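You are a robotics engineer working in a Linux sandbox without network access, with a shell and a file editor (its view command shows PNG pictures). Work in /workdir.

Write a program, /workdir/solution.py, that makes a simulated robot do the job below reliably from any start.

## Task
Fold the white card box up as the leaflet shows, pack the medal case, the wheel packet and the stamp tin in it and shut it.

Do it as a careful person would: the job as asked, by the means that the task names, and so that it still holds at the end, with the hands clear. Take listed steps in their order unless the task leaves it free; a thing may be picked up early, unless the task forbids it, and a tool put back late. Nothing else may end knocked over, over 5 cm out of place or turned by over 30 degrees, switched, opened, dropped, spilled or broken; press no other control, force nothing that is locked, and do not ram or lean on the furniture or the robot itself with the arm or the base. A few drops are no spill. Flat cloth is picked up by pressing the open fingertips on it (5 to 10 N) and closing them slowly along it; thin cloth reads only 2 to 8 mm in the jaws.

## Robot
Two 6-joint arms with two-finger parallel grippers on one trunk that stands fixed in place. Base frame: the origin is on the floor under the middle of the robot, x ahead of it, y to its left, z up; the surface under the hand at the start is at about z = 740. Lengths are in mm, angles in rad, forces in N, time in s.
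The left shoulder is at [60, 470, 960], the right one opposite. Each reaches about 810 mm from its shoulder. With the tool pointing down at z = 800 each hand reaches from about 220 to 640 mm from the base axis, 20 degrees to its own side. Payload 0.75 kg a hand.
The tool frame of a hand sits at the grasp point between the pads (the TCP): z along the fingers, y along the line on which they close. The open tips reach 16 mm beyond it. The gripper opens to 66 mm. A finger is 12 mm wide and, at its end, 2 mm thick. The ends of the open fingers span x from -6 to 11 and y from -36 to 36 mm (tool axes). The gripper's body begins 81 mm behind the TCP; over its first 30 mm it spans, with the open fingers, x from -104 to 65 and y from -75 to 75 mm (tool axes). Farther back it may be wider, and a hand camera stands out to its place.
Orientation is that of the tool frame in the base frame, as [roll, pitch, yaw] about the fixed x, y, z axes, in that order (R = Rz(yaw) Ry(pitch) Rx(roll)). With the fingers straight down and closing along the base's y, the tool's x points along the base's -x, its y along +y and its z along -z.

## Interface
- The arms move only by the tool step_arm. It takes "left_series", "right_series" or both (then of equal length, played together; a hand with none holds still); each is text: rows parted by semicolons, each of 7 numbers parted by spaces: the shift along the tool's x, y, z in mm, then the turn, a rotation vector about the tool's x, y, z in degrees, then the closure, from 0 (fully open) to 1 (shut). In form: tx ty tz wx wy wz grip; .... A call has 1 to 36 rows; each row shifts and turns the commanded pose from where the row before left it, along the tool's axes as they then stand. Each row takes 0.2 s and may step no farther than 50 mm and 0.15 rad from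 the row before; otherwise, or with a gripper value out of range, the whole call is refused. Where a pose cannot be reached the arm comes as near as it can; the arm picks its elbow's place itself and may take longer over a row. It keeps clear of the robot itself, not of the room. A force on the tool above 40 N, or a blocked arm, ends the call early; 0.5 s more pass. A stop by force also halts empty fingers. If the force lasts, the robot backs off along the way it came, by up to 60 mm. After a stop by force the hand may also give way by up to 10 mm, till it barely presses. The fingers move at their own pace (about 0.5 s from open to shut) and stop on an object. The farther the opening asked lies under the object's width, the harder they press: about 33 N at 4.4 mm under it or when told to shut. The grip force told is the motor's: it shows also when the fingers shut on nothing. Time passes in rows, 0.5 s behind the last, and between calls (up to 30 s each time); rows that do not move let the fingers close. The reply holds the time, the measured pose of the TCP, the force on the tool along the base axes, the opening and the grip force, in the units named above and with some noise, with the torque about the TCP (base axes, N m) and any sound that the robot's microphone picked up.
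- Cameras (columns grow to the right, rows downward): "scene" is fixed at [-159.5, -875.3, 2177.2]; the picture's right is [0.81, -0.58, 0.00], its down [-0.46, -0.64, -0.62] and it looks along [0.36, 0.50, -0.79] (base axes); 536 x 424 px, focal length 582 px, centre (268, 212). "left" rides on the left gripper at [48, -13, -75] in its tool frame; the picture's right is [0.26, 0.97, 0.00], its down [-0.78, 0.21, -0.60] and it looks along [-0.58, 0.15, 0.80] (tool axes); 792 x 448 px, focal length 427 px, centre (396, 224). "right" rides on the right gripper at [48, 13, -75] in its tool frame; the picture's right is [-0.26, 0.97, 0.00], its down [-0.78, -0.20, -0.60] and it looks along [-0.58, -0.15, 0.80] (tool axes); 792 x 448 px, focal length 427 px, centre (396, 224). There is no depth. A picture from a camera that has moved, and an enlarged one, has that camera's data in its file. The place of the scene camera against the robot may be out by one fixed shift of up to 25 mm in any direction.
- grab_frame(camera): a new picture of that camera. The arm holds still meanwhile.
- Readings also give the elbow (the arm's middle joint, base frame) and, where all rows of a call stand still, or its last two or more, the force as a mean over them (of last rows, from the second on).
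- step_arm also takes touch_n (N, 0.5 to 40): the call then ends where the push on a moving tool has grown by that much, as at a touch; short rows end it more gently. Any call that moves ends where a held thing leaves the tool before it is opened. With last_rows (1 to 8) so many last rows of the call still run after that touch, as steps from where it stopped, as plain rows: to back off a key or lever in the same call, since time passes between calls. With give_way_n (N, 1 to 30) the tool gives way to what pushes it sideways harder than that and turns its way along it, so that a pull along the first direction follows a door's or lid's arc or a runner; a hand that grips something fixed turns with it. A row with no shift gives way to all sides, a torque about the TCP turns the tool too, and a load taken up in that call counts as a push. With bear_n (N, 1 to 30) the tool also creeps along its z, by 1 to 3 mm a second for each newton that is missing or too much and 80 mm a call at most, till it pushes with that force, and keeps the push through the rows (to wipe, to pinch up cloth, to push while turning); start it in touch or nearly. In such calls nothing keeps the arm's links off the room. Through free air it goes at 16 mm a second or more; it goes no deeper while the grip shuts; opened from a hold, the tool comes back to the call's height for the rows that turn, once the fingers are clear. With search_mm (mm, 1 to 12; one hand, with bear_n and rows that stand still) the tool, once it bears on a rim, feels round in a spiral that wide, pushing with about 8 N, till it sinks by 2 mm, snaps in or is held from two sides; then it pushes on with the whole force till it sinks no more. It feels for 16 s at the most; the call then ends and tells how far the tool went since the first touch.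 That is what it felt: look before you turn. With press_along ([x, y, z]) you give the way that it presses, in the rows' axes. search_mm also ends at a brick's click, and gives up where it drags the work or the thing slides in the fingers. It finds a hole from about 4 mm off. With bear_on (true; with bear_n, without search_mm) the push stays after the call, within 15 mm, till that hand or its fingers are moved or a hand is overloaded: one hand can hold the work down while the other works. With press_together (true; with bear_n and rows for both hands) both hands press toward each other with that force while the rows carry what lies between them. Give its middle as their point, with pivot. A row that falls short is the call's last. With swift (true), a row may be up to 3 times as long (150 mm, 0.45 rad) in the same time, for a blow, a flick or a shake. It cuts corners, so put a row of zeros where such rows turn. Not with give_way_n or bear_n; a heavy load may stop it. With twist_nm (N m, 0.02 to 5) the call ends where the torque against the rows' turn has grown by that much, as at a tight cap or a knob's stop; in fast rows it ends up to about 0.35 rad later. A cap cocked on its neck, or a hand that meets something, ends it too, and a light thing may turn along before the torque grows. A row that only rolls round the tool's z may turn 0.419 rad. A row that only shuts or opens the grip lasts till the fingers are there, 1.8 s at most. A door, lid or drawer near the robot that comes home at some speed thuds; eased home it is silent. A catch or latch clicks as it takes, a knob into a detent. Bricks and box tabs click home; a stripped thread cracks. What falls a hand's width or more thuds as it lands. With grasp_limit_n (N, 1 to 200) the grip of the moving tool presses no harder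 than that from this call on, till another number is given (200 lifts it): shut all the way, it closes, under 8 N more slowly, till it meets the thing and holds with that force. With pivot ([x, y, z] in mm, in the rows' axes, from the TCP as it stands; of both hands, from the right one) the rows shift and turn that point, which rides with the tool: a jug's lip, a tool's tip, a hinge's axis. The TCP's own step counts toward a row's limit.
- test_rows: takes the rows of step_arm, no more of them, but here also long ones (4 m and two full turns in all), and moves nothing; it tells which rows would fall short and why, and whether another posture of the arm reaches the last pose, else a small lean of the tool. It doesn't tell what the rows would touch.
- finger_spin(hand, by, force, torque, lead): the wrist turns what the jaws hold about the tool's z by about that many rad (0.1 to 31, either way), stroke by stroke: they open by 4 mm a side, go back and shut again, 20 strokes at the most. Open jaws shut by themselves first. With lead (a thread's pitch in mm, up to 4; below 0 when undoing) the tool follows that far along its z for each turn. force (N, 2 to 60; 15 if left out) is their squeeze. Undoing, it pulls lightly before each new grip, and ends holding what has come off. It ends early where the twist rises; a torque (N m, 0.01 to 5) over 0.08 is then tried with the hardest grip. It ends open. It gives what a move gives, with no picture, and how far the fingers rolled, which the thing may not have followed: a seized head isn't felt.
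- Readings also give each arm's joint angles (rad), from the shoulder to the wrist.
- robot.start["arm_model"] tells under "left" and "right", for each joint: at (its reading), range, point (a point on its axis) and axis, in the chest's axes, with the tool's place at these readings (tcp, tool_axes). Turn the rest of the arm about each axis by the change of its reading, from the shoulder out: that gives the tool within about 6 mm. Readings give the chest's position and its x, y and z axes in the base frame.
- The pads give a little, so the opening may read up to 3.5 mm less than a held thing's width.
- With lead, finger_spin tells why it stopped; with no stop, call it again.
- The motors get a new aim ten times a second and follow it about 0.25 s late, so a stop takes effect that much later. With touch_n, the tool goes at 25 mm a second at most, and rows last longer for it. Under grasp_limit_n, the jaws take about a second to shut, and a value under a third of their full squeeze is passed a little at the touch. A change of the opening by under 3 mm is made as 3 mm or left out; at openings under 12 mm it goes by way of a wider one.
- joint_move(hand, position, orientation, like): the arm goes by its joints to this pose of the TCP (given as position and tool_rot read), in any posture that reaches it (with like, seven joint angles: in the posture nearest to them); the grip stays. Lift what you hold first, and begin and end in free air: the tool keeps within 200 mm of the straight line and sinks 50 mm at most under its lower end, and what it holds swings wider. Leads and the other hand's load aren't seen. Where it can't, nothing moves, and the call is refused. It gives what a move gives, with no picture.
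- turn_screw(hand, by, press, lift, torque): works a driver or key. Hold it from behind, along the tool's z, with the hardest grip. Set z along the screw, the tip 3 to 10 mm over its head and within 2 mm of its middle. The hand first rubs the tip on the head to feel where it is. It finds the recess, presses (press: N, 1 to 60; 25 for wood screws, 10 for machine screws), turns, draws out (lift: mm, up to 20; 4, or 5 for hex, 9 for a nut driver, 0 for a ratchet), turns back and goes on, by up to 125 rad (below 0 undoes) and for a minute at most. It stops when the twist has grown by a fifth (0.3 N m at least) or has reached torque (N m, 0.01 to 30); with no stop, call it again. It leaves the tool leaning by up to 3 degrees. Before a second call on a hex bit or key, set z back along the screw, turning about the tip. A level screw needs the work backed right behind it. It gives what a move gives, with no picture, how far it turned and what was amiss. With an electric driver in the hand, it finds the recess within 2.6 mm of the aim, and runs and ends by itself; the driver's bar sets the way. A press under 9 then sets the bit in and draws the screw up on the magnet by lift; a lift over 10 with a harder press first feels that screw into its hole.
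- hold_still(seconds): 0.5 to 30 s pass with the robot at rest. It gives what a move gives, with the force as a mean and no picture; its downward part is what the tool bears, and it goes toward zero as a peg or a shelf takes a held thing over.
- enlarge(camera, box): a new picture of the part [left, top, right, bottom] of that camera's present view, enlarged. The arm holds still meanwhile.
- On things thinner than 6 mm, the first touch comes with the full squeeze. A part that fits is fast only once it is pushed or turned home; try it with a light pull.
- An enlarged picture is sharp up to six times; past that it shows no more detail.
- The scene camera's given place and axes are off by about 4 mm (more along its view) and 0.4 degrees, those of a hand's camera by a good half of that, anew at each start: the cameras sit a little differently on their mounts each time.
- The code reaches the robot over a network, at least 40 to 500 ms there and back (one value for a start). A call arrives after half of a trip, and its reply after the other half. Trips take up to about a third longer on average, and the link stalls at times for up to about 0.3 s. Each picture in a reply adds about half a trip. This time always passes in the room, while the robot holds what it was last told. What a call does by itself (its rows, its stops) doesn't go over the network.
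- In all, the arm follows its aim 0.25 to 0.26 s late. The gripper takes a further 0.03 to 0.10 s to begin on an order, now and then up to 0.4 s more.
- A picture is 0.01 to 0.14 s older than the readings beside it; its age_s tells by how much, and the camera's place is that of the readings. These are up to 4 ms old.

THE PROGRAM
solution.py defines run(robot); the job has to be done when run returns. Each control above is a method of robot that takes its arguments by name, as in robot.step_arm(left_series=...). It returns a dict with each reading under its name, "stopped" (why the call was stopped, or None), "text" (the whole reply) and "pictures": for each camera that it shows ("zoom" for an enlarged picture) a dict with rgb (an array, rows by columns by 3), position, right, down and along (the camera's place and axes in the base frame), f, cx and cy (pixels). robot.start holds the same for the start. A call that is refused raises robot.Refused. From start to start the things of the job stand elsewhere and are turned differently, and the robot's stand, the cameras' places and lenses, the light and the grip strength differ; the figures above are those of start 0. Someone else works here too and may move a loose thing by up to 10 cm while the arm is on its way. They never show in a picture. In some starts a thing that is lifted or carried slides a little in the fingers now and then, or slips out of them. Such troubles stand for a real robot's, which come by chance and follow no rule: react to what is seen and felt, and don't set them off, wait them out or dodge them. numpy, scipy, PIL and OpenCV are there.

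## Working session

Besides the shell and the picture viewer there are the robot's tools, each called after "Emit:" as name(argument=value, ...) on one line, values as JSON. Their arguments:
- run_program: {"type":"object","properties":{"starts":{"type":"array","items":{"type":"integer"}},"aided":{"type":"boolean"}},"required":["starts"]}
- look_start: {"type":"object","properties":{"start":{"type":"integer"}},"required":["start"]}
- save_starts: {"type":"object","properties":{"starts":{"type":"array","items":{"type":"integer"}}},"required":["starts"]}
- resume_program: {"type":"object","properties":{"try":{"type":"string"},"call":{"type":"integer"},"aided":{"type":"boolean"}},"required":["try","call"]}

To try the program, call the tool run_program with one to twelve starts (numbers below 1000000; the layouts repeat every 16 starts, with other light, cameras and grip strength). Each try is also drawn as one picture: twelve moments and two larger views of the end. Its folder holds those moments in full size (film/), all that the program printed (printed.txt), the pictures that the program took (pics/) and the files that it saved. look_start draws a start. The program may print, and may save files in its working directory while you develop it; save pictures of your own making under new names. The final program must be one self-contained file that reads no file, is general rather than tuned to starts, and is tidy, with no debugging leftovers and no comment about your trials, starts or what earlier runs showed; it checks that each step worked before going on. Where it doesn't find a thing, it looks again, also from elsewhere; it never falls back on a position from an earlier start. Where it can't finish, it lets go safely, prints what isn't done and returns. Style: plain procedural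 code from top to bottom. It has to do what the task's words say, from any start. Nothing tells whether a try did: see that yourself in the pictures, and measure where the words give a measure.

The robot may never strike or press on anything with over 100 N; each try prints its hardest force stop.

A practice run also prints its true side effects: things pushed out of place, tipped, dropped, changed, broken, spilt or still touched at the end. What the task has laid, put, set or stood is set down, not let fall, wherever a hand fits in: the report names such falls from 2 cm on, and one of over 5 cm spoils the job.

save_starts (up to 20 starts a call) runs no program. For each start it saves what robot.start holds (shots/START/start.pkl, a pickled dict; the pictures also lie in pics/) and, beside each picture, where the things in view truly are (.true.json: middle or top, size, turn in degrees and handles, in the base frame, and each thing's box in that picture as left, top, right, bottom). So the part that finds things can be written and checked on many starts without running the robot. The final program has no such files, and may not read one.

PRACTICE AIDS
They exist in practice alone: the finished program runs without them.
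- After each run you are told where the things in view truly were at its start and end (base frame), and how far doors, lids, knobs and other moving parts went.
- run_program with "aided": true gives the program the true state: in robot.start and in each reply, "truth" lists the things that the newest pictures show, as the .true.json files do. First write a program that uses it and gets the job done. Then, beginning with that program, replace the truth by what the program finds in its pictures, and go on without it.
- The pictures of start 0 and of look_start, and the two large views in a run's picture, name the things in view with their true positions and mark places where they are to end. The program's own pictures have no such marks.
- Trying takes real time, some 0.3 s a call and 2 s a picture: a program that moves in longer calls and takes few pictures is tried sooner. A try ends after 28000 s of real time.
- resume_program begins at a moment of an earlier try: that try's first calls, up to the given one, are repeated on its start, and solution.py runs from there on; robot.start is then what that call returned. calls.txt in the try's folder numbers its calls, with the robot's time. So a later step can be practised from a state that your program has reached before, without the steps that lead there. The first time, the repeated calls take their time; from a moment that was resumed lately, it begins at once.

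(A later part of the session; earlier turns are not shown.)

Emit:
resume_program(try="009_start15", call=52, aided=true)

```text
start 15: the program ran to its end; ended at 225 s after 32 calls; force stops 0; side effects: sale box is still touched; sale box left side is still touched; picture: runs/024_start15/film.png
truly, at the start (base frame, mm): white card box middle [417.0, 15.0, 741.0], turned 21.0 degrees; medal case middle [570.0, -329.0, 750.0], turned -107.0 degrees; white card box inside top [416.0, 17.0, 743.0], turned 21.0 degrees; wheel packet middle [283.0, 394.0, 750.0], turned -119.0 degrees; stamp tin middle [459.0, -278.0, 749.0], turned -36.0 degrees; white card box back wall middle [379.0, 114.0, 741.0], turned to -0.0 degrees (shut 90.0, open 0.0); white card box left back ear middle [276.0, 73.0, 741.0], turned to 0.0 degrees (shut 90.0, open 0.0); white card box left front ear middle [353.0, -125.0, 741.0], turned to -0.0 degrees (shut 90.0, open 0.0); white card box lid middle [342.0, 207.0, 741.0], turned to 0.0 degrees (shut 90.0, open 0.0); white card box left lid wing middle [248.0, 174.0, 741.0], turned to 0.0 degrees (shut 90.0, open 0.0); white card box left side middle [314.0, -25.0, 741.0], turned to 0.0 degrees (shut 90.0, open 0.0); white card box front wall middle [455.0, -83.0, 741.0], turned to -0.0 degrees (shut 90.0, open 0.0); white card box right back ear middle [482.0, 153.0, 741.0], turned to 0.0 degrees (shut 90.0, open 0.0); white card box wall top middle [465.0, -109.0, 741.0], turned to -0.0 degrees (shut 90.0, open 0.0); white card box inner wall middle [475.0, -134.0, 741.0], turned to 0.0 degrees (shut 90.0, open 0.0); white card box right lid wing middle [435.0, 247.0, 741.0], turned to 0.0 degrees (shut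 90.0, open 0.0)
truly, at the end (base frame, mm): white card box middle [417.0, 15.0, 741.0], turned 21.0 degrees; medal case middle [570.0, -329.0, 750.0], turned -107.0 degrees; stamp tin middle [459.0, -278.0, 749.0], turned -36.0 degrees; white card box left side middle [314.0, -25.0, 741.0], turned to -0.0 degrees (shut 90.0, open 0.0); white card box left front ear middle [353.0, -125.0, 743.0], turned to 2.4 degrees (shut 90.0, open 0.0); white card box left back ear middle [276.0, 73.0, 742.0], turned to 0.0 degrees (shut 90.0, open 0.0); white card box wall top middle [466.0, -110.0, 742.0], turned to -0.0 degrees (shut 90.0, open 0.0); white card box inner wall middle [475.0, -135.0, 742.0], turned to -0.0 degrees (shut 90.0, open 0.0); white card box front wall middle [456.0, -84.0, 742.0], turned to 0.0 degrees (shut 90.0, open 0.0); white card box back wall middle [379.0, 113.0, 741.0], turned to 0.0 degrees (shut 90.0, open 0.0); white card box right side middle [521.0, 55.0, 742.0], turned to 0.0 degrees (shut 90.0, open 0.0); white card box left lid wing middle [248.0, 174.0, 741.0], turned to 0.0 degrees (shut 90.0, open 0.0); white card box right back ear middle [482.0, 153.0, 741.0], turned to 0.0 degrees (shut 90.0, open 0.0); white card box right front ear middle [559.0, -46.0, 742.0], turned to -0.0 degrees (shut 90.0, open 0.0); white card box lid middle [343.0, 207.0, 742.0], turned to -0.0 degrees (shut 90.0, open 0.0); white card box right lid wing middle [435.0, 246.0, 742.0], turned to -0.0 degrees (shut 90.0, open 0.0)
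truly, parts that move: white card box back wall turns from 90 (shut) to 0 (open) degrees: -0 at the start, -0 to -0 on the way, 0 at the end; white card box left back ear turns from 90 (shut) to 0 (open) degrees: 0 at the start, 0 to 0 on the way, 0 at the end; white card box left front ear turns from 90 (shut) to 0 (open) degrees: -0 at the start, -0 to 14.7 on the way, 2.4 at the end; white card box lid turns from 90 (shut) to 0 (open) degrees: 0 at the start, 0 to 0 on the way, -0 at the end; white card box left lid wing turns from 90 (shut) to 0 (open) degrees: 0 at the start, 0 to 0 on the way, 0 at the end; white card box left side turns from 90 (shut) to 0 (open) degrees: 0 at the start, 0 to 0 on the way, -0 at the end; white card box front wall turns from 90 (shut) to 0 (open) degrees: -0 at the start, -0 to -0 on the way, 0 at the end; white card box right back ear turns from 90 (shut) to 0 (open) degrees: 0 at the start, 0 to 0 on the way, 0 at the end
[hold] t=136 l tip [-74.6 -11.7   4.9] err [ 0.4 -1.6  0.8] F [ 0.  3. 23.] op 66 sq 0| box [417, 15, 741] 21 tilt 0 
dn [-106.  -143.1    0.3] F [ 1. -1.  6.] 0.0
push [-106.8 -138.3    0.3] F [-11.  -9.   6.] -0.0
arc 8 [-105.8 -138.2    6.6] F [ 4. -2. -8.] 5.7
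arc 16 [-106.1 -136.7   15.7] F [ 3. -2. -7.] 14.7
arc 24 [-110.5 -125.3   22.6] F [ 0.  0. -7.] 3.0
arc 32 [-109.3 -122.8   31.6] F [ 1.  0. -7.] 3.0
arc 40 [-109.4 -118.2   37.4] F [ 1.  0. -8.] 3.0
arc 50 [-110.5 -112.7   43.6] F [ 1. -1. -8.] 3.0
off [-106.8 -148.7   50.1] F [10.  3. -4.] 3.0
3s [-106.8 -148.7   50.1] F [10.  4. -6.] 3.0
to 70 [-105.2  -92.7   33.1] F [-0. -0. -6.] 2.4
off [-106.  -147.4   21.2] F [ 9.  3. -7.] 2.4
3s [-106.1 -147.3   21.2] F [ 9.  4. -8.] 2.4
to 90 [-105.7  -81.5   36.6] F [-6. -2.  1.] 2.4
off [-105.3 -147.7   21. ] F [10.  4. -7.] 2.4
3s [-105.3 -147.7   20.9] F [10.  3. -6.] 2.4
to 110 [-104.5  -66.8   35.8] F [-8. -4.  3.] 2.4
off [-105.6 -146.7   20.3] F [ 9.  4. -7.] 2.4
3s [-105.7 -146.6   20.3] F [ 9.  3. -6.] 2.4
to 130 [-104.7  -55.6   33.1] F [-7. -4.  3.] 2.4
off [-106.4 -146.9   21.2] F [ 9.  4. -7.] 2.4
3s [-106.4 -146.9   21.2] F [ 9.  3. -7.] 2.4
saved a 224.9
```

```bash
cd /workdir/dev; cat > x4.py <<'P'
def run(robot):
    load(robot)
    X=vec(1,0,0); Y=vec(0,1,0)
    robot.grab_frame(camera='right')
    zr=lean(45,90)
    pad=lambda y,z,f=(0,0),op=30: padpose((-106,y,z),zr,UP,op,-1,vec(0,*f))
    def rec(t): print(t,np.round(tipb('right',-1),1),'F',np.round(rot_z(-state['box'][2])@state['reply']['right_ft_force']),truth()[1].get('front ear-'))
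    def arc(a,r=60.4,f=4,e=1.5,op=30): a=np.radians(a); return pad(-78.2-r*np.cos(a)-e*np.sin(a),1.5+r*np.sin(a)-e*np.cos(a),(f*np.cos(a),-f*np.sin(a)),op)
    move('right',pad(-146,20),pad(-146,6),step=6); move('right',pad(-146,0.5,(0,-2)),step=3); rec('dn')
    move('right',pad(-135,0.5,(4,-2)),step=3); rec('push')
    move('right',arc(10,55,2),arc(20,52,1),arc(30,48,0),step=3); rec('30')
    move('right',arc(20,48,0),arc(10,50,0),arc(3,55,0),step=3); rec('off'); still(3); rec('3s')
    for a in(50,70,90,110,130,150):
        move('right',*[arc(b,48,0) for b in range(10,min(a,50)+1,10)],*[arc(b,42,0,op=0) for b in range(60,a+1,10)],step=5); rec('to %d'%a)
        move('right',*[arc(b,45,0,op=0) for b in range(a,10,-10)],arc(8,50,0),step=5); rec('off'); still(3); rec('3s')
    still(20); rec('20s')
    snap(100,(-100,-100,0)); save('a')
P
./mk.sh x4.py 024 a; python3 dry.py
```

```text
dry ok 103.2resume 024_start15 ['83', '224.9', 's', 'hold_still'] 224.9
```

Emit:
resume_program(try="024_start15", call=83, aided=true)

```text
start 15: the program ran to its end; ended at 343 s after 27 calls; force stops 1, the hardest at 40 N; side effects: none; picture: runs/025_start15/film.png
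truly, at the start (base frame, mm): white card box middle [417.0, 15.0, 741.0], turned 21.0 degrees; medal case middle [570.0, -329.0, 750.0], turned -107.0 degrees; white card box inside top [416.0, 17.0, 743.0], turned 21.0 degrees; wheel packet middle [283.0, 394.0, 750.0], turned -119.0 degrees; stamp tin middle [459.0, -278.0, 749.0], turned -36.0 degrees; white card box back wall middle [379.0, 114.0, 741.0], turned to -0.0 degrees (shut 90.0, open 0.0); white card box left back ear middle [276.0, 73.0, 741.0], turned to 0.0 degrees (shut 90.0, open 0.0); white card box left front ear middle [353.0, -125.0, 741.0], turned to -0.0 degrees (shut 90.0, open 0.0); white card box lid middle [342.0, 207.0, 741.0], turned to 0.0 degrees (shut 90.0, open 0.0); white card box left lid wing middle [248.0, 174.0, 741.0], turned to 0.0 degrees (shut 90.0, open 0.0); white card box left side middle [314.0, -25.0, 741.0], turned to 0.0 degrees (shut 90.0, open 0.0); white card box front wall middle [455.0, -83.0, 741.0], turned to -0.0 degrees (shut 90.0, open 0.0); white card box right back ear middle [482.0, 153.0, 741.0], turned to 0.0 degrees (shut 90.0, open 0.0); white card box wall top middle [465.0, -109.0, 741.0], turned to -0.0 degrees (shut 90.0, open 0.0); white card box inner wall middle [475.0, -134.0, 741.0], turned to 0.0 degrees (shut 90.0, open 0.0); white card box right lid wing middle [435.0, 247.0, 741.0], turned to 0.0 degrees (shut 90.0, open 0.0)
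truly, at the end (base frame, mm): white card box middle [413.0, 38.0, 742.0], turned 18.0 degrees; medal case middle [570.0, -329.0, 750.0], turned -107.0 degrees; wheel packet middle [283.0, 394.0, 750.0], turned -119.0 degrees; stamp tin middle [459.0, -278.0, 749.0], turned -36.0 degrees; white card box left front ear middle [340.0, -95.0, 758.0], turned to 33.2 degrees (shut 90.0, open 0.0); white card box left side middle [308.0, 3.0, 742.0], turned to -0.0 degrees (shut 90.0, open 0.0); white card box inner wall middle [463.0, -114.0, 742.0], turned to -0.0 degrees (shut 90.0, open 0.0); white card box wall top middle [455.0, -89.0, 742.0], turned to -0.0 degrees (shut 90.0, open 0.0); white card box front wall middle [446.0, -63.0, 742.0], turned to 0.0 degrees (shut 90.0, open 0.0); white card box left back ear middle [275.0, 103.0, 742.0], turned to 1.3 degrees (shut 90.0, open 0.0); white card box back wall middle [379.0, 138.0, 742.0], turned to -0.0 degrees (shut 90.0, open 0.0); white card box right side middle [518.0, 73.0, 742.0], turned to -0.0 degrees (shut 90.0, open 0.0); white card box right front ear middle [552.0, -29.0, 742.0], turned to 0.0 degrees (shut 90.0, open 0.0); white card box right back ear middle [485.0, 172.0, 742.0], turned to 1.3 degrees (shut 90.0, open 0.0); white card box left lid wing middle [252.0, 205.0, 742.0], turned to 0.0 degrees (shut 90.0, open 0.0); white card box lid middle [348.0, 233.0, 742.0], turned to 0.0 degrees (shut 90.0, open 0.0)
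truly, parts that move: white card box back wall turns from 90 (shut) to 0 (open) degrees: -0 at the start, -0.1 to 0.7 on the way, -0 at the end; white card box left back ear turns from 90 (shut) to 0 (open) degrees: 0 at the start, 0 to 1.4 on the way, 1.3 at the end; white card box left front ear turns from 90 (shut) to 0 (open) degrees: -0 at the start, -0 to 58.4 on the way, 33.2 at the end; white card box lid turns from 90 (shut) to 0 (open) degrees: 0 at the start, 0 to 0 on the way, 0 at the end; white card box left lid wing turns from 90 (shut) to 0 (open) degrees: 0 at the start, 0 to 0 on the way, 0 at the end; white card box left side turns from 90 (shut) to 0 (open) degrees: 0 at the start, 0 to 2.8 on the way, -0 at the end; white card box front wall turns from 90 (shut) to 0 (open) degrees: -0 at the start, -0 to -0 on the way, 0 at the end; white card box right back ear turns from 90 (shut) to 0 (open) degrees: 0 at the start, 0 to 1.4 on the way, 1.3 at the end
dn [-102.7 -144.1    1.3] F [-4. -1.  5.] 2.4
push [-105.  -129.6    0.9] F [-3. -2.  4.] 8.7
30 [-106.9 -120.8   22.3] F [ 1. -0. -7.] 31.6
off [-103.3 -129.9    4.6] F [-4. -1.  4.] 12.9
3s [-103.1 -130.2    4.6] F [-3.  0.  4.] 12.9
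to 50 [-103.8 -109.    38.3] F [ 6.  1. -7.] 52.9
off [-102.  -126.2    9.1] F [ 1. -0. -3.] 28.7
3s [-101.8 -126.3    9.1] F [ 0.  0. -3.] 28.7
to 70 [-102.1 -111.3   37.8] F [ -8. -13.  -2.] 49.2
off [-102.1 -124.5    9. ] F [-2. -1. -3.] 29.3
3s [-102.  -124.4    9. ] F [-1. -1. -4.] 29.3
to 90 [-101.3 -103.6   40.5] F [-13. -20.   7.] 58.4
off [-101.  -124.6   11.2] F [-2. -1. -1.] 30.2
3s [-101.  -124.6   11.2] F [-1. -2. -2.] 30.2
to 110 [ -94.2 -103.2   42.6] F [ 0. -3. -1.] 57.2
off [ -99.8 -118.1   17.9] F [-3. -1. -2.] 33.2
3s [ -99.8 -118.1   17.9] F [-2. -1. -1.] 33.2
to 130 [-102.3  -43.9   45.5] F [-7. -3.  4.] 33.2
off [-102.3 -119.3   14.9] F [-3. -1. -2.] 41.6
3s [-101.7 -118.9   15.4] F [-1. -1. -4.] 41.9
to 150 [-103.4  -33.5   33.6] F [-7. -3.  4.] 33.2
off [-100.6 -118.3   16.5] F [-0. -0. -2.] 33.2
3s [-100.6 -118.3   16.5] F [-1. -1. -2.] 33.2
20s [-100.6 -118.2   16.5] F [-1. -0. -2.] 33.2
saved a 342.1
```

```bash
cd /workdir/dev; cat > x4.py <<'P'
def run(robot):
    load(robot)
    X=vec(1,0,0); Y=vec(0,1,0)
    hold=lambda z,f=0,fx=0: at((45,20,z),lean(35,-90),-X,66,vec(fx,0,-f))
    go('left',hold(60)); 
    move('left',hold(12)); move('left',hold(4),hold(4,20,-3),step=3); say('hold','left')
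    Q=rot_y(np.radians(-35)); zr=Q@lean(0,90)
    pad=lambda x,z,f=(0,0),op=30: padpose((x,-20,z),zr,Q@X,op,-1,vec(f[0],0,f[1]))
    def rec(t): print(t,np.round(tipb('right',-1),1),'F',np.round(rot_z(-state['box'][2])@state['reply']['right_ft_force']),'FL',np.round(rot_z(-state['box'][2])@state['reply']['left_ft_force']),truth()[1].get('side-'),truth()[0]['centre'][:2],truth()[0]['yaw'])
    def arc(a,r=48,f=9,e=1.5,op=30): a=np.radians(a); return pad(-86.6-r*np.cos(a)-e*np.sin(a),1.5+r*np.sin(a)-e*np.cos(a),(f*np.cos(a),-f*np.sin(a)),op)
    go('right',pad(-140,60))
    move('right',pad(-140,6),step=6); move('right',pad(-140,0,(0,-3)),step=3); rec('dn')
    move('right',pad(-135,0,(8,-3)),step=3); rec('push')
    for a in(8,14): move('right',arc(a,f=8),step=3); rec('arc %d'%a)
    move('right',arc(6,f=5),pad(-140,3),pad(-140,0,(0,-3)),step=3); rec('back')
    move('right',pad(-132,0,(8,-3)),step=3); rec('push')
    for a in(8,16,24,32,40,50,60): move('right',arc(a,45,f=4),step=3); rec('arc %d'%a)
    move('right',*[arc(a,45,f=0) for a in(50,40,30,20)],step=3); rec('off')
    snap(100,(-100,0,0)); save('a')
P
./mk.sh x4.py 009 cal; python3 dry.py
```

```text
[hold] t=9 l tip [ 22.3  29.4 -23. ] err [-21.9   8.7 -26.5] F [0. 0. 0.] op 66 sq 0| 

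    with contextlib.redirect_stdout(out): g['run'](Fake())
                                          ~~~~~~~~^^^^^^^^
  File "/workdir/solution.py", line 631, in run
    go('right',pad(-140,60))
    ~~^^^^^^^^^^^^^^^^^^^^^^
  File "/workdir/solution.py", line 596, in go
    q=inverse(hand,pose[0],pose[1]); assert q is not None,('unreachable',hand,pose[0])
                                            ^^^^^^^^^^^^^
AssertionError: ('unreachable', 'right', array([296.76, -56.57, 821.71]))
resume 009_start15 ['52', '126.4', 's', 'step_arm'] 126.4
```

Emit:
resume_program(try="009_start15", call=52, aided=true)

```text
start 15: the program crashed; ended at 136 s after 3 calls; force stops 0; side effects: sale box is still touched; picture: runs/026_start15/film.png
truly, at the start (base frame, mm): white card box middle [417.0, 15.0, 741.0], turned 21.0 degrees; medal case middle [570.0, -329.0, 750.0], turned -107.0 degrees; white card box inside top [416.0, 17.0, 743.0], turned 21.0 degrees; wheel packet middle [283.0, 394.0, 750.0], turned -119.0 degrees; stamp tin middle [459.0, -278.0, 749.0], turned -36.0 degrees; white card box back wall middle [379.0, 114.0, 741.0], turned to -0.0 degrees (shut 90.0, open 0.0); white card box left back ear middle [276.0, 73.0, 741.0], turned to 0.0 degrees (shut 90.0, open 0.0); white card box left front ear middle [353.0, -125.0, 741.0], turned to -0.0 degrees (shut 90.0, open 0.0); white card box lid middle [342.0, 207.0, 741.0], turned to 0.0 degrees (shut 90.0, open 0.0); white card box left lid wing middle [248.0, 174.0, 741.0], turned to 0.0 degrees (shut 90.0, open 0.0); white card box left side middle [314.0, -25.0, 741.0], turned to 0.0 degrees (shut 90.0, open 0.0); white card box front wall middle [455.0, -83.0, 741.0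], turned to -0.0 degrees (shut 90.0, open 0.0); white card box right back ear middle [482.0, 153.0, 741.0], turned to 0.0 degrees (shut 90.0, open 0.0); white card box wall top middle [465.0, -109.0, 741.0], turned to -0.0 degrees (shut 90.0, open 0.0); white card box inner wall middle [475.0, -134.0, 741.0], turned to 0.0 degrees (shut 90.0, open 0.0); white card box right lid wing middle [435.0, 247.0, 741.0], turned to 0.0 degrees (shut 90.0, open 0.0)
truly, at the end (base frame, mm): white card box middle [417.0, 15.0, 741.0], turned 21.0 degrees; medal case middle [570.0, -329.0, 750.0], turned -107.0 degrees; white card box inside top [417.0, 16.0, 743.0], turned 21.0 degrees; wheel packet middle [283.0, 394.0, 750.0], turned -119.0 degrees; stamp tin middle [459.0, -278.0, 749.0], turned -36.0 degrees; white card box right side middle [520.0, 55.0, 741.0], turned to 0.0 degrees (shut 90.0, open 0.0); white card box back wall middle [379.0, 113.0, 741.0], turned to 0.0 degrees (shut 90.0, open 0.0); white card box right back ear middle [482.0, 153.0, 741.0], turned to 0.0 degrees (shut 90.0, open 0.0); white card box front wall middle [455.0, -84.0, 742.0], turned to 0.0 degrees (shut 90.0, open 0.0); white card box right front ear middle [559.0, -45.0, 742.0], turned to 0.0 degrees (shut 90.0, open 0.0); white card box left side middle [314.0, -25.0, 742.0], turned to 0.0 degrees (shut 90.0, open 0.0); white card box wall top middle [465.0, -109.0, 742.0], turned to -0.0 degrees (shut 90.0, open 0.0); white card box left back ear middle [276.0, 73.0, 741.0], turned to 0.0 degrees (shut 90.0, open 0.0); white card box lid middle [343.0, 207.0, 742.0], turned to -0.0 degrees (shut 90.0, open 0.0); white card box right lid wing middle [435.0, 246.0, 741.0], turned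 to 0.0 degrees (shut 90.0, open 0.0); white card box inner wall middle [475.0, -134.0, 742.0], turned to -0.0 degrees (shut 90.0, open 0.0)
truly, parts that move: white card box back wall turns from 90 (shut) to 0 (open) degrees: -0 at the start, -0 to -0 on the way, 0 at the end; white card box left back ear turns from 90 (shut) to 0 (open) degrees: 0 at the start, 0 to 0 on the way, 0 at the end; white card box left front ear turns from 90 (shut) to 0 (open) degrees: -0 at the start, -0 to -0 on the way, -0 at the end; white card box lid turns from 90 (shut) to 0 (open) degrees: 0 at the start, 0 to 0 on the way, -0 at the end; white card box left lid wing turns from 90 (shut) to 0 (open) degrees: 0 at the start, 0 to 0 on the way, 0 at the end; white card box left side turns from 90 (shut) to 0 (open) degrees: 0 at the start, 0 to 0 on the way, 0 at the end; white card box front wall turns from 90 (shut) to 0 (open) degrees: -0 at the start, -0 to -0 on the way, 0 at the end; white card box right back ear turns from 90 (shut) to 0 (open) degrees: 0 at the start, 0 to 0 on the way, 0 at the end
[hold] t=136 l tip [45.8 18.1  5. ] err [ 0.8 -1.8  1. ] F [ 5.  0. 24.] op 66 sq 0| box [417, 15, 741] 21 tilt 0 
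Traceback (most recent call last):
  File "solution.py", line 631, in run
    go('right',pad(-140,60))
    ~~^^^^^^^^^^^^^^^^^^^^^^
  File "solution.py", line 596, in go
    q=inverse(hand,pose[0],pose[1]); assert q is not None,('unreachable',hand,pose[0])
                                            ^^^^^^^^^^^^^
AssertionError: ('unreachable', 'right', array([296.76, -56.57, 821.71]))
```

```bash
cd /workdir/dev; sed -i 's/zr,Q@X,op,-1,/zr,-Q@X,op,1,/; s/tipb(.right.,-1)/tipb("right",1)/' x4.py; ./mk.sh x4.py 009 cal; python3 dry.py
```

```text
[hold] t=9 l tip [ 22.3  29.4 -23. ] err [-21.9   8.7 -26.5] F [0. 0. 0.] op 66 sq 0| 

    with contextlib.redirect_stdout(out): g['run'](Fake())
                                          ~~~~~~~~^^^^^^^^
  File "/workdir/solution.py", line 632, in run
    move('right',pad(-140,6),step=6); move('right',pad(-140,0,(0,-3)),step=3); rec('dn')
                                                                               ~~~^^^^^^
  File "/workdir/solution.py", line 629, in rec
    def rec(t): print(t,np.round(tipb("right",1),1),'F',np.round(rot_z(-state['box'][2])@state['reply']['right_ft_force']),'FL',np.round(rot_z(-state['box'][2])@state['reply']['left_ft_force']),truth()[1].get('side-'),truth()[0]['centre'][:2],truth()[0]['yaw'])
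                                                                                                                                                                                                                          ~~~~~~~~~~^^^^^^^^^^
TypeError: 'NoneType' object is not subscriptable
resume 009_start15 ['52', '126.4', 's', 'step_arm'] 126.4
```

```bash
cd /workdir/dev; sed -i "s/r={'clock':s.t,'stopped':None,'text':''}/r={'clock':s.t,'stopped':None,'text':'','truth':[{'name':'white card box','centre':[0,0,0],'yaw':0,'tilt':0}]}/" dry.py; python3 dry.py
```

```text
dry ok 34.60000000000001
```

Emit:
resume_program(try="009_start15", call=52, aided=true)

```text
start 15: the program ran to its end; ended at 165 s after 20 calls; force stops 0; side effects: sale box is still touched; picture: runs/027_start15/film.png
truly, at the start (base frame, mm): white card box middle [417.0, 15.0, 741.0], turned 21.0 degrees; medal case middle [570.0, -329.0, 750.0], turned -107.0 degrees; white card box inside top [416.0, 17.0, 743.0], turned 21.0 degrees; wheel packet middle [283.0, 394.0, 750.0], turned -119.0 degrees; stamp tin middle [459.0, -278.0, 749.0], turned -36.0 degrees; white card box back wall middle [379.0, 114.0, 741.0], turned to -0.0 degrees (shut 90.0, open 0.0); white card box left back ear middle [276.0, 73.0, 741.0], turned to 0.0 degrees (shut 90.0, open 0.0); white card box left front ear middle [353.0, -125.0, 741.0], turned to -0.0 degrees (shut 90.0, open 0.0); white card box lid middle [342.0, 207.0, 741.0], turned to 0.0 degrees (shut 90.0, open 0.0); white card box left lid wing middle [248.0, 174.0, 741.0], turned to 0.0 degrees (shut 90.0, open 0.0); white card box left side middle [314.0, -25.0, 741.0], turned to 0.0 degrees (shut 90.0,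 open 0.0); white card box front wall middle [455.0, -83.0, 741.0], turned to -0.0 degrees (shut 90.0, open 0.0); white card box right back ear middle [482.0, 153.0, 741.0], turned to 0.0 degrees (shut 90.0, open 0.0); white card box wall top middle [465.0, -109.0, 741.0], turned to -0.0 degrees (shut 90.0, open 0.0); white card box inner wall middle [475.0, -134.0, 741.0], turned to 0.0 degrees (shut 90.0, open 0.0); white card box right lid wing middle [435.0, 247.0, 741.0], turned to 0.0 degrees (shut 90.0, open 0.0)
truly, at the end (base frame, mm): white card box middle [417.0, 15.0, 741.0], turned 21.0 degrees; medal case middle [570.0, -329.0, 750.0], turned -107.0 degrees; white card box inside top [416.0, 16.0, 743.0], turned 21.0 degrees; wheel packet middle [283.0, 394.0, 750.0], turned -119.0 degrees; stamp tin middle [459.0, -278.0, 749.0], turned -36.0 degrees; white card box right side middle [520.0, 55.0, 741.0], turned to 0.0 degrees (shut 90.0, open 0.0); white card box left side middle [314.0, -25.0, 742.0], turned to 0.0 degrees (shut 90.0, open 0.0); white card box back wall middle [379.0, 113.0, 741.0], turned to 0.0 degrees (shut 90.0, open 0.0); white card box right back ear middle [482.0, 153.0, 741.0], turned to 0.0 degrees (shut 90.0, open 0.0); white card box left front ear middle [352.0, -125.0, 742.0], turned to 0.0 degrees (shut 90.0, open 0.0); white card box front wall middle [455.0, -84.0, 742.0], turned to -0.0 degrees (shut 90.0, open 0.0); white card box right front ear middle [559.0, -46.0, 742.0], turned to 0.0 degrees (shut 90.0, open 0.0); white card box left back ear middle [276.0, 73.0, 741.0], turned to 0.0 degrees (shut 90.0, open 0.0); white card box wall top middle [465.0, -109.0, 742.0], turned to -0.0 degrees (shut 90.0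, open 0.0); white card box lid middle [342.0, 207.0, 742.0], turned to -0.0 degrees (shut 90.0, open 0.0); white card box right lid wing middle [435.0, 246.0, 741.0], turned to 0.0 degrees (shut 90.0, open 0.0)
truly, parts that move: white card box back wall turns from 90 (shut) to 0 (open) degrees: -0 at the start, -0 to -0 on the way, 0 at the end; white card box left back ear turns from 90 (shut) to 0 (open) degrees: 0 at the start, 0 to 0 on the way, 0 at the end; white card box left front ear turns from 90 (shut) to 0 (open) degrees: -0 at the start, -0 to -0 on the way, 0 at the end; white card box lid turns from 90 (shut) to 0 (open) degrees: 0 at the start, 0 to 0 on the way, -0 at the end; white card box left lid wing turns from 90 (shut) to 0 (open) degrees: 0 at the start, 0 to 0 on the way, 0 at the end; white card box left side turns from 90 (shut) to 0 (open) degrees: 0 at the start, 0 to 0 on the way, 0 at the end; white card box front wall turns from 90 (shut) to 0 (open) degrees: -0 at the start, -0 to -0 on the way, -0 at the end; white card box right back ear turns from 90 (shut) to 0 (open) degrees: 0 at the start, 0 to 0 on the way, 0 at the end
[hold] t=136 l tip [45.8 18.1  5. ] err [ 0.8 -1.8  1. ] F [ 5.  0. 24.] op 66 sq 0| box [417, 15, 741] 21 tilt 0 
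dn [-138.4  -18.3   45.3] F [1. 2. 4.] FL [ 4. -1. 24.] 0.0 [417.0, 15.0] 21.0
push [-121.7  -33.2   47.8] F [-5. -7.  2.] FL [ 2.  2. 23.] 0.0 [417.0, 15.0] 21.0
arc 8 [-118.9  -33.    54.3] F [ 2.  1. -6.] FL [ 1.  3. 23.] 0.0 [417.0, 15.0] 21.0
arc 14 [-119.2  -33.    58.6] F [ 2.  1. -7.] FL [ 2.  2. 24.] 0.0 [417.0, 15.0] 21.0
back [-139.6  -21.4   45.6] F [-0.  0.  3.] FL [ 2.  2. 24.] 0.0 [417.0, 15.0] 21.0
push [-118.   -32.5   50.9] F [-5. -6.  3.] FL [ 1.  3. 24.] 0.0 [417.0, 15.0] 21.0
arc 8 [-121.5  -26.6   55.8] F [ 1.  0. -7.] FL [ 2.  2. 24.] 0.0 [417.0, 15.0] 21.0
arc 16 [-121.4  -25.8   61.7] F [ 3. -0. -7.] FL [ 2.  3. 24.] 0.0 [417.0, 15.0] 21.0
arc 24 [-121.6  -25.4   66.8] F [ 0.  1. -8.] FL [ 1.  3. 25.] 0.0 [417.0, 15.0] 21.0
arc 32 [-119.   -26.    71.1] F [ 1.  0. -6.] FL [ 1.  2. 24.] 0.0 [417.0, 15.0] 21.0
arc 40 [-117.7  -26.2   76.1] F [-0.  1. -7.] FL [ 2.  3. 24.] 0.0 [417.0, 15.0] 21.0
arc 50 [-112.5  -24.3   81.1] F [ 1.  0. -8.] FL [ 2.  3. 24.] 0.0 [417.0, 15.0] 21.0
arc 60 [-107.5  -24.8   84.6] F [-0. -0. -5.] FL [ 1.  2. 24.] 0.0 [417.0, 15.0] 21.0
off [-128.1  -22.1   64.1] F [1. 0. 3.] FL [ 0.  3. 23.] 0.0 [417.0, 15.0] 21.0
saved a 164.9
```

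```bash
cd /workdir; sed -n 53,60p runs/027*/calls.txt | cut -c1-400; cd dev; cat > t.py <<'P'
import pickle
from L import *
state.update(pickle.load(open('../runs/009_start15/state_cal.pkl','rb'))); state['push']={h:NO_PUSH for h in HANDS}
X=vec(1,0,0)
Q=rot_y(np.radians(-35)); zr=Q@lean(0,90)
pad=lambda x,z,f=(0,0),op=30: padpose((x,-20,z),zr,-Q@X,op,1,vec(f[0],0,f[1]))
q=inverse('right',*pad(-140,60)[:2]); 
for e in swing_path('right',q)[::3]: print(np.round(e[0],2),forward('right',e[0])[0], forward('right',e[0])[0]-200*forward('right',e[0])[1][:,2])
print(inverse('right',*pad(-140,0)[:2]))
P
python3 t.py
```

```text
53 131.3 s step_arm
54 133.5 s step_arm
55 136.1 s step_arm
56 141.5 s step_arm
57 143.1 s step_arm
58 144.5 s step_arm
59 146.0 s step_arm
60 147.4 s step_arm
[ 0.12 -0.24  2.03 -0.04  1.35  0.08] [ 339.55 -443.27 1002.86] [ 336.79 -435.34 1202.68]
[ 0.28 -0.15  2.01 -0.17  1.24  0.08] [ 366.87 -415.92  981.81] [ 350.89 -387.48 1179.14]
[ 0.43 -0.05  2.   -0.29  1.14  0.08] [ 389.87 -377.31  960.95] [ 354.53 -335.54 1153.32]
[ 0.58  0.04  1.98 -0.42  1.03  0.09] [ 404.98 -327.68  939.58] [ 346.82 -282.04 1125.41]
[ 0.73  0.14  1.96 -0.55  0.92  0.09] [ 408.32 -268.65  916.87] [ 327.52 -229.65 1095.61]
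[ 0.88  0.24  1.95 -0.67  0.82  0.09] [ 396.29 -203.47  891.97] [ 297.01 -181.07 1064.14]
[ 1.04  0.33  1.93 -0.8   0.71  0.1 ] [ 366.26 -136.93  864.16] [ 256.33 -138.84 1031.22]
[ 1.19  0.43  1.92 -0.93  0.6   0.1 ] [317.21 -75.04 832.92] [ 207.09 -105.22  997.12]
[ 1.24  0.62  1.91 -1.19  0.5   0.36]
```

View /workdir/runs/027_start15/film.png

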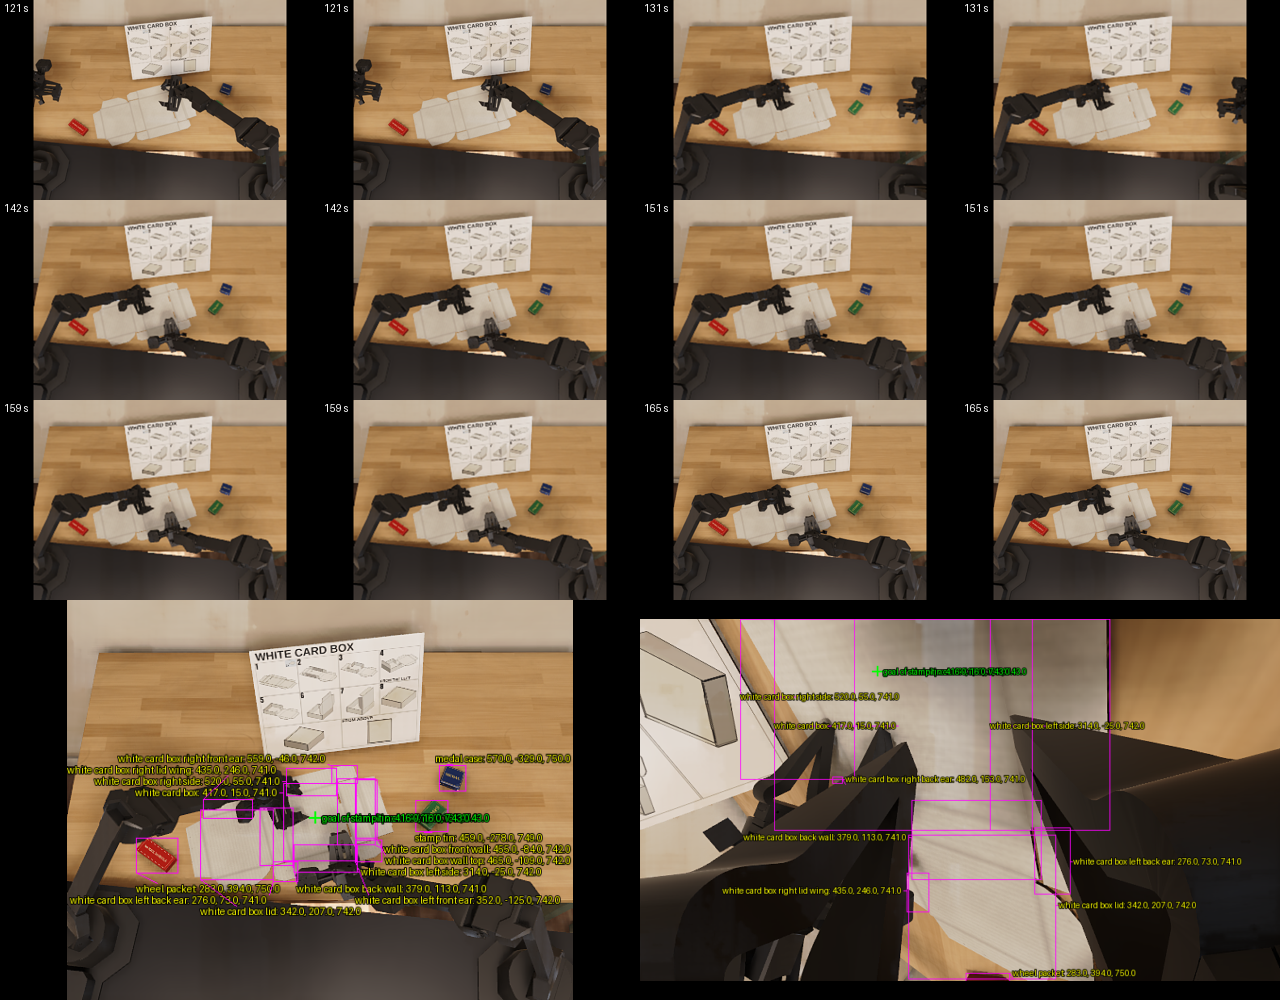

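```bash
cd /workdir; ls dev; wc -l dev/*.py
```

```text
L.py
a_base.py
b_model.py
c_vision.py
cal3.py
carve.py
d_motion.py
dbg.py
dry.py
e_box.py
mk.sh
old
ortho.py
sheet.py
stiff.py
t.py
x1.py
x2.py
x3.py
x4.py
  619 dev/L.py
   95 dev/a_base.py
   91 dev/b_model.py
  175 dev/c_vision.py
   32 dev/cal3.py
   16 dev/carve.py
  187 dev/d_motion.py
   61 dev/dbg.py
   36 dev/dry.py
   10 dev/e_box.py
   14 dev/ortho.py
   12 dev/sheet.py
   14 dev/stiff.py
    9 dev/t.py
    2 dev/x1.py
   15 dev/x2.py
   11 dev/x3.py
   19 dev/x4.py
 1418 total
```

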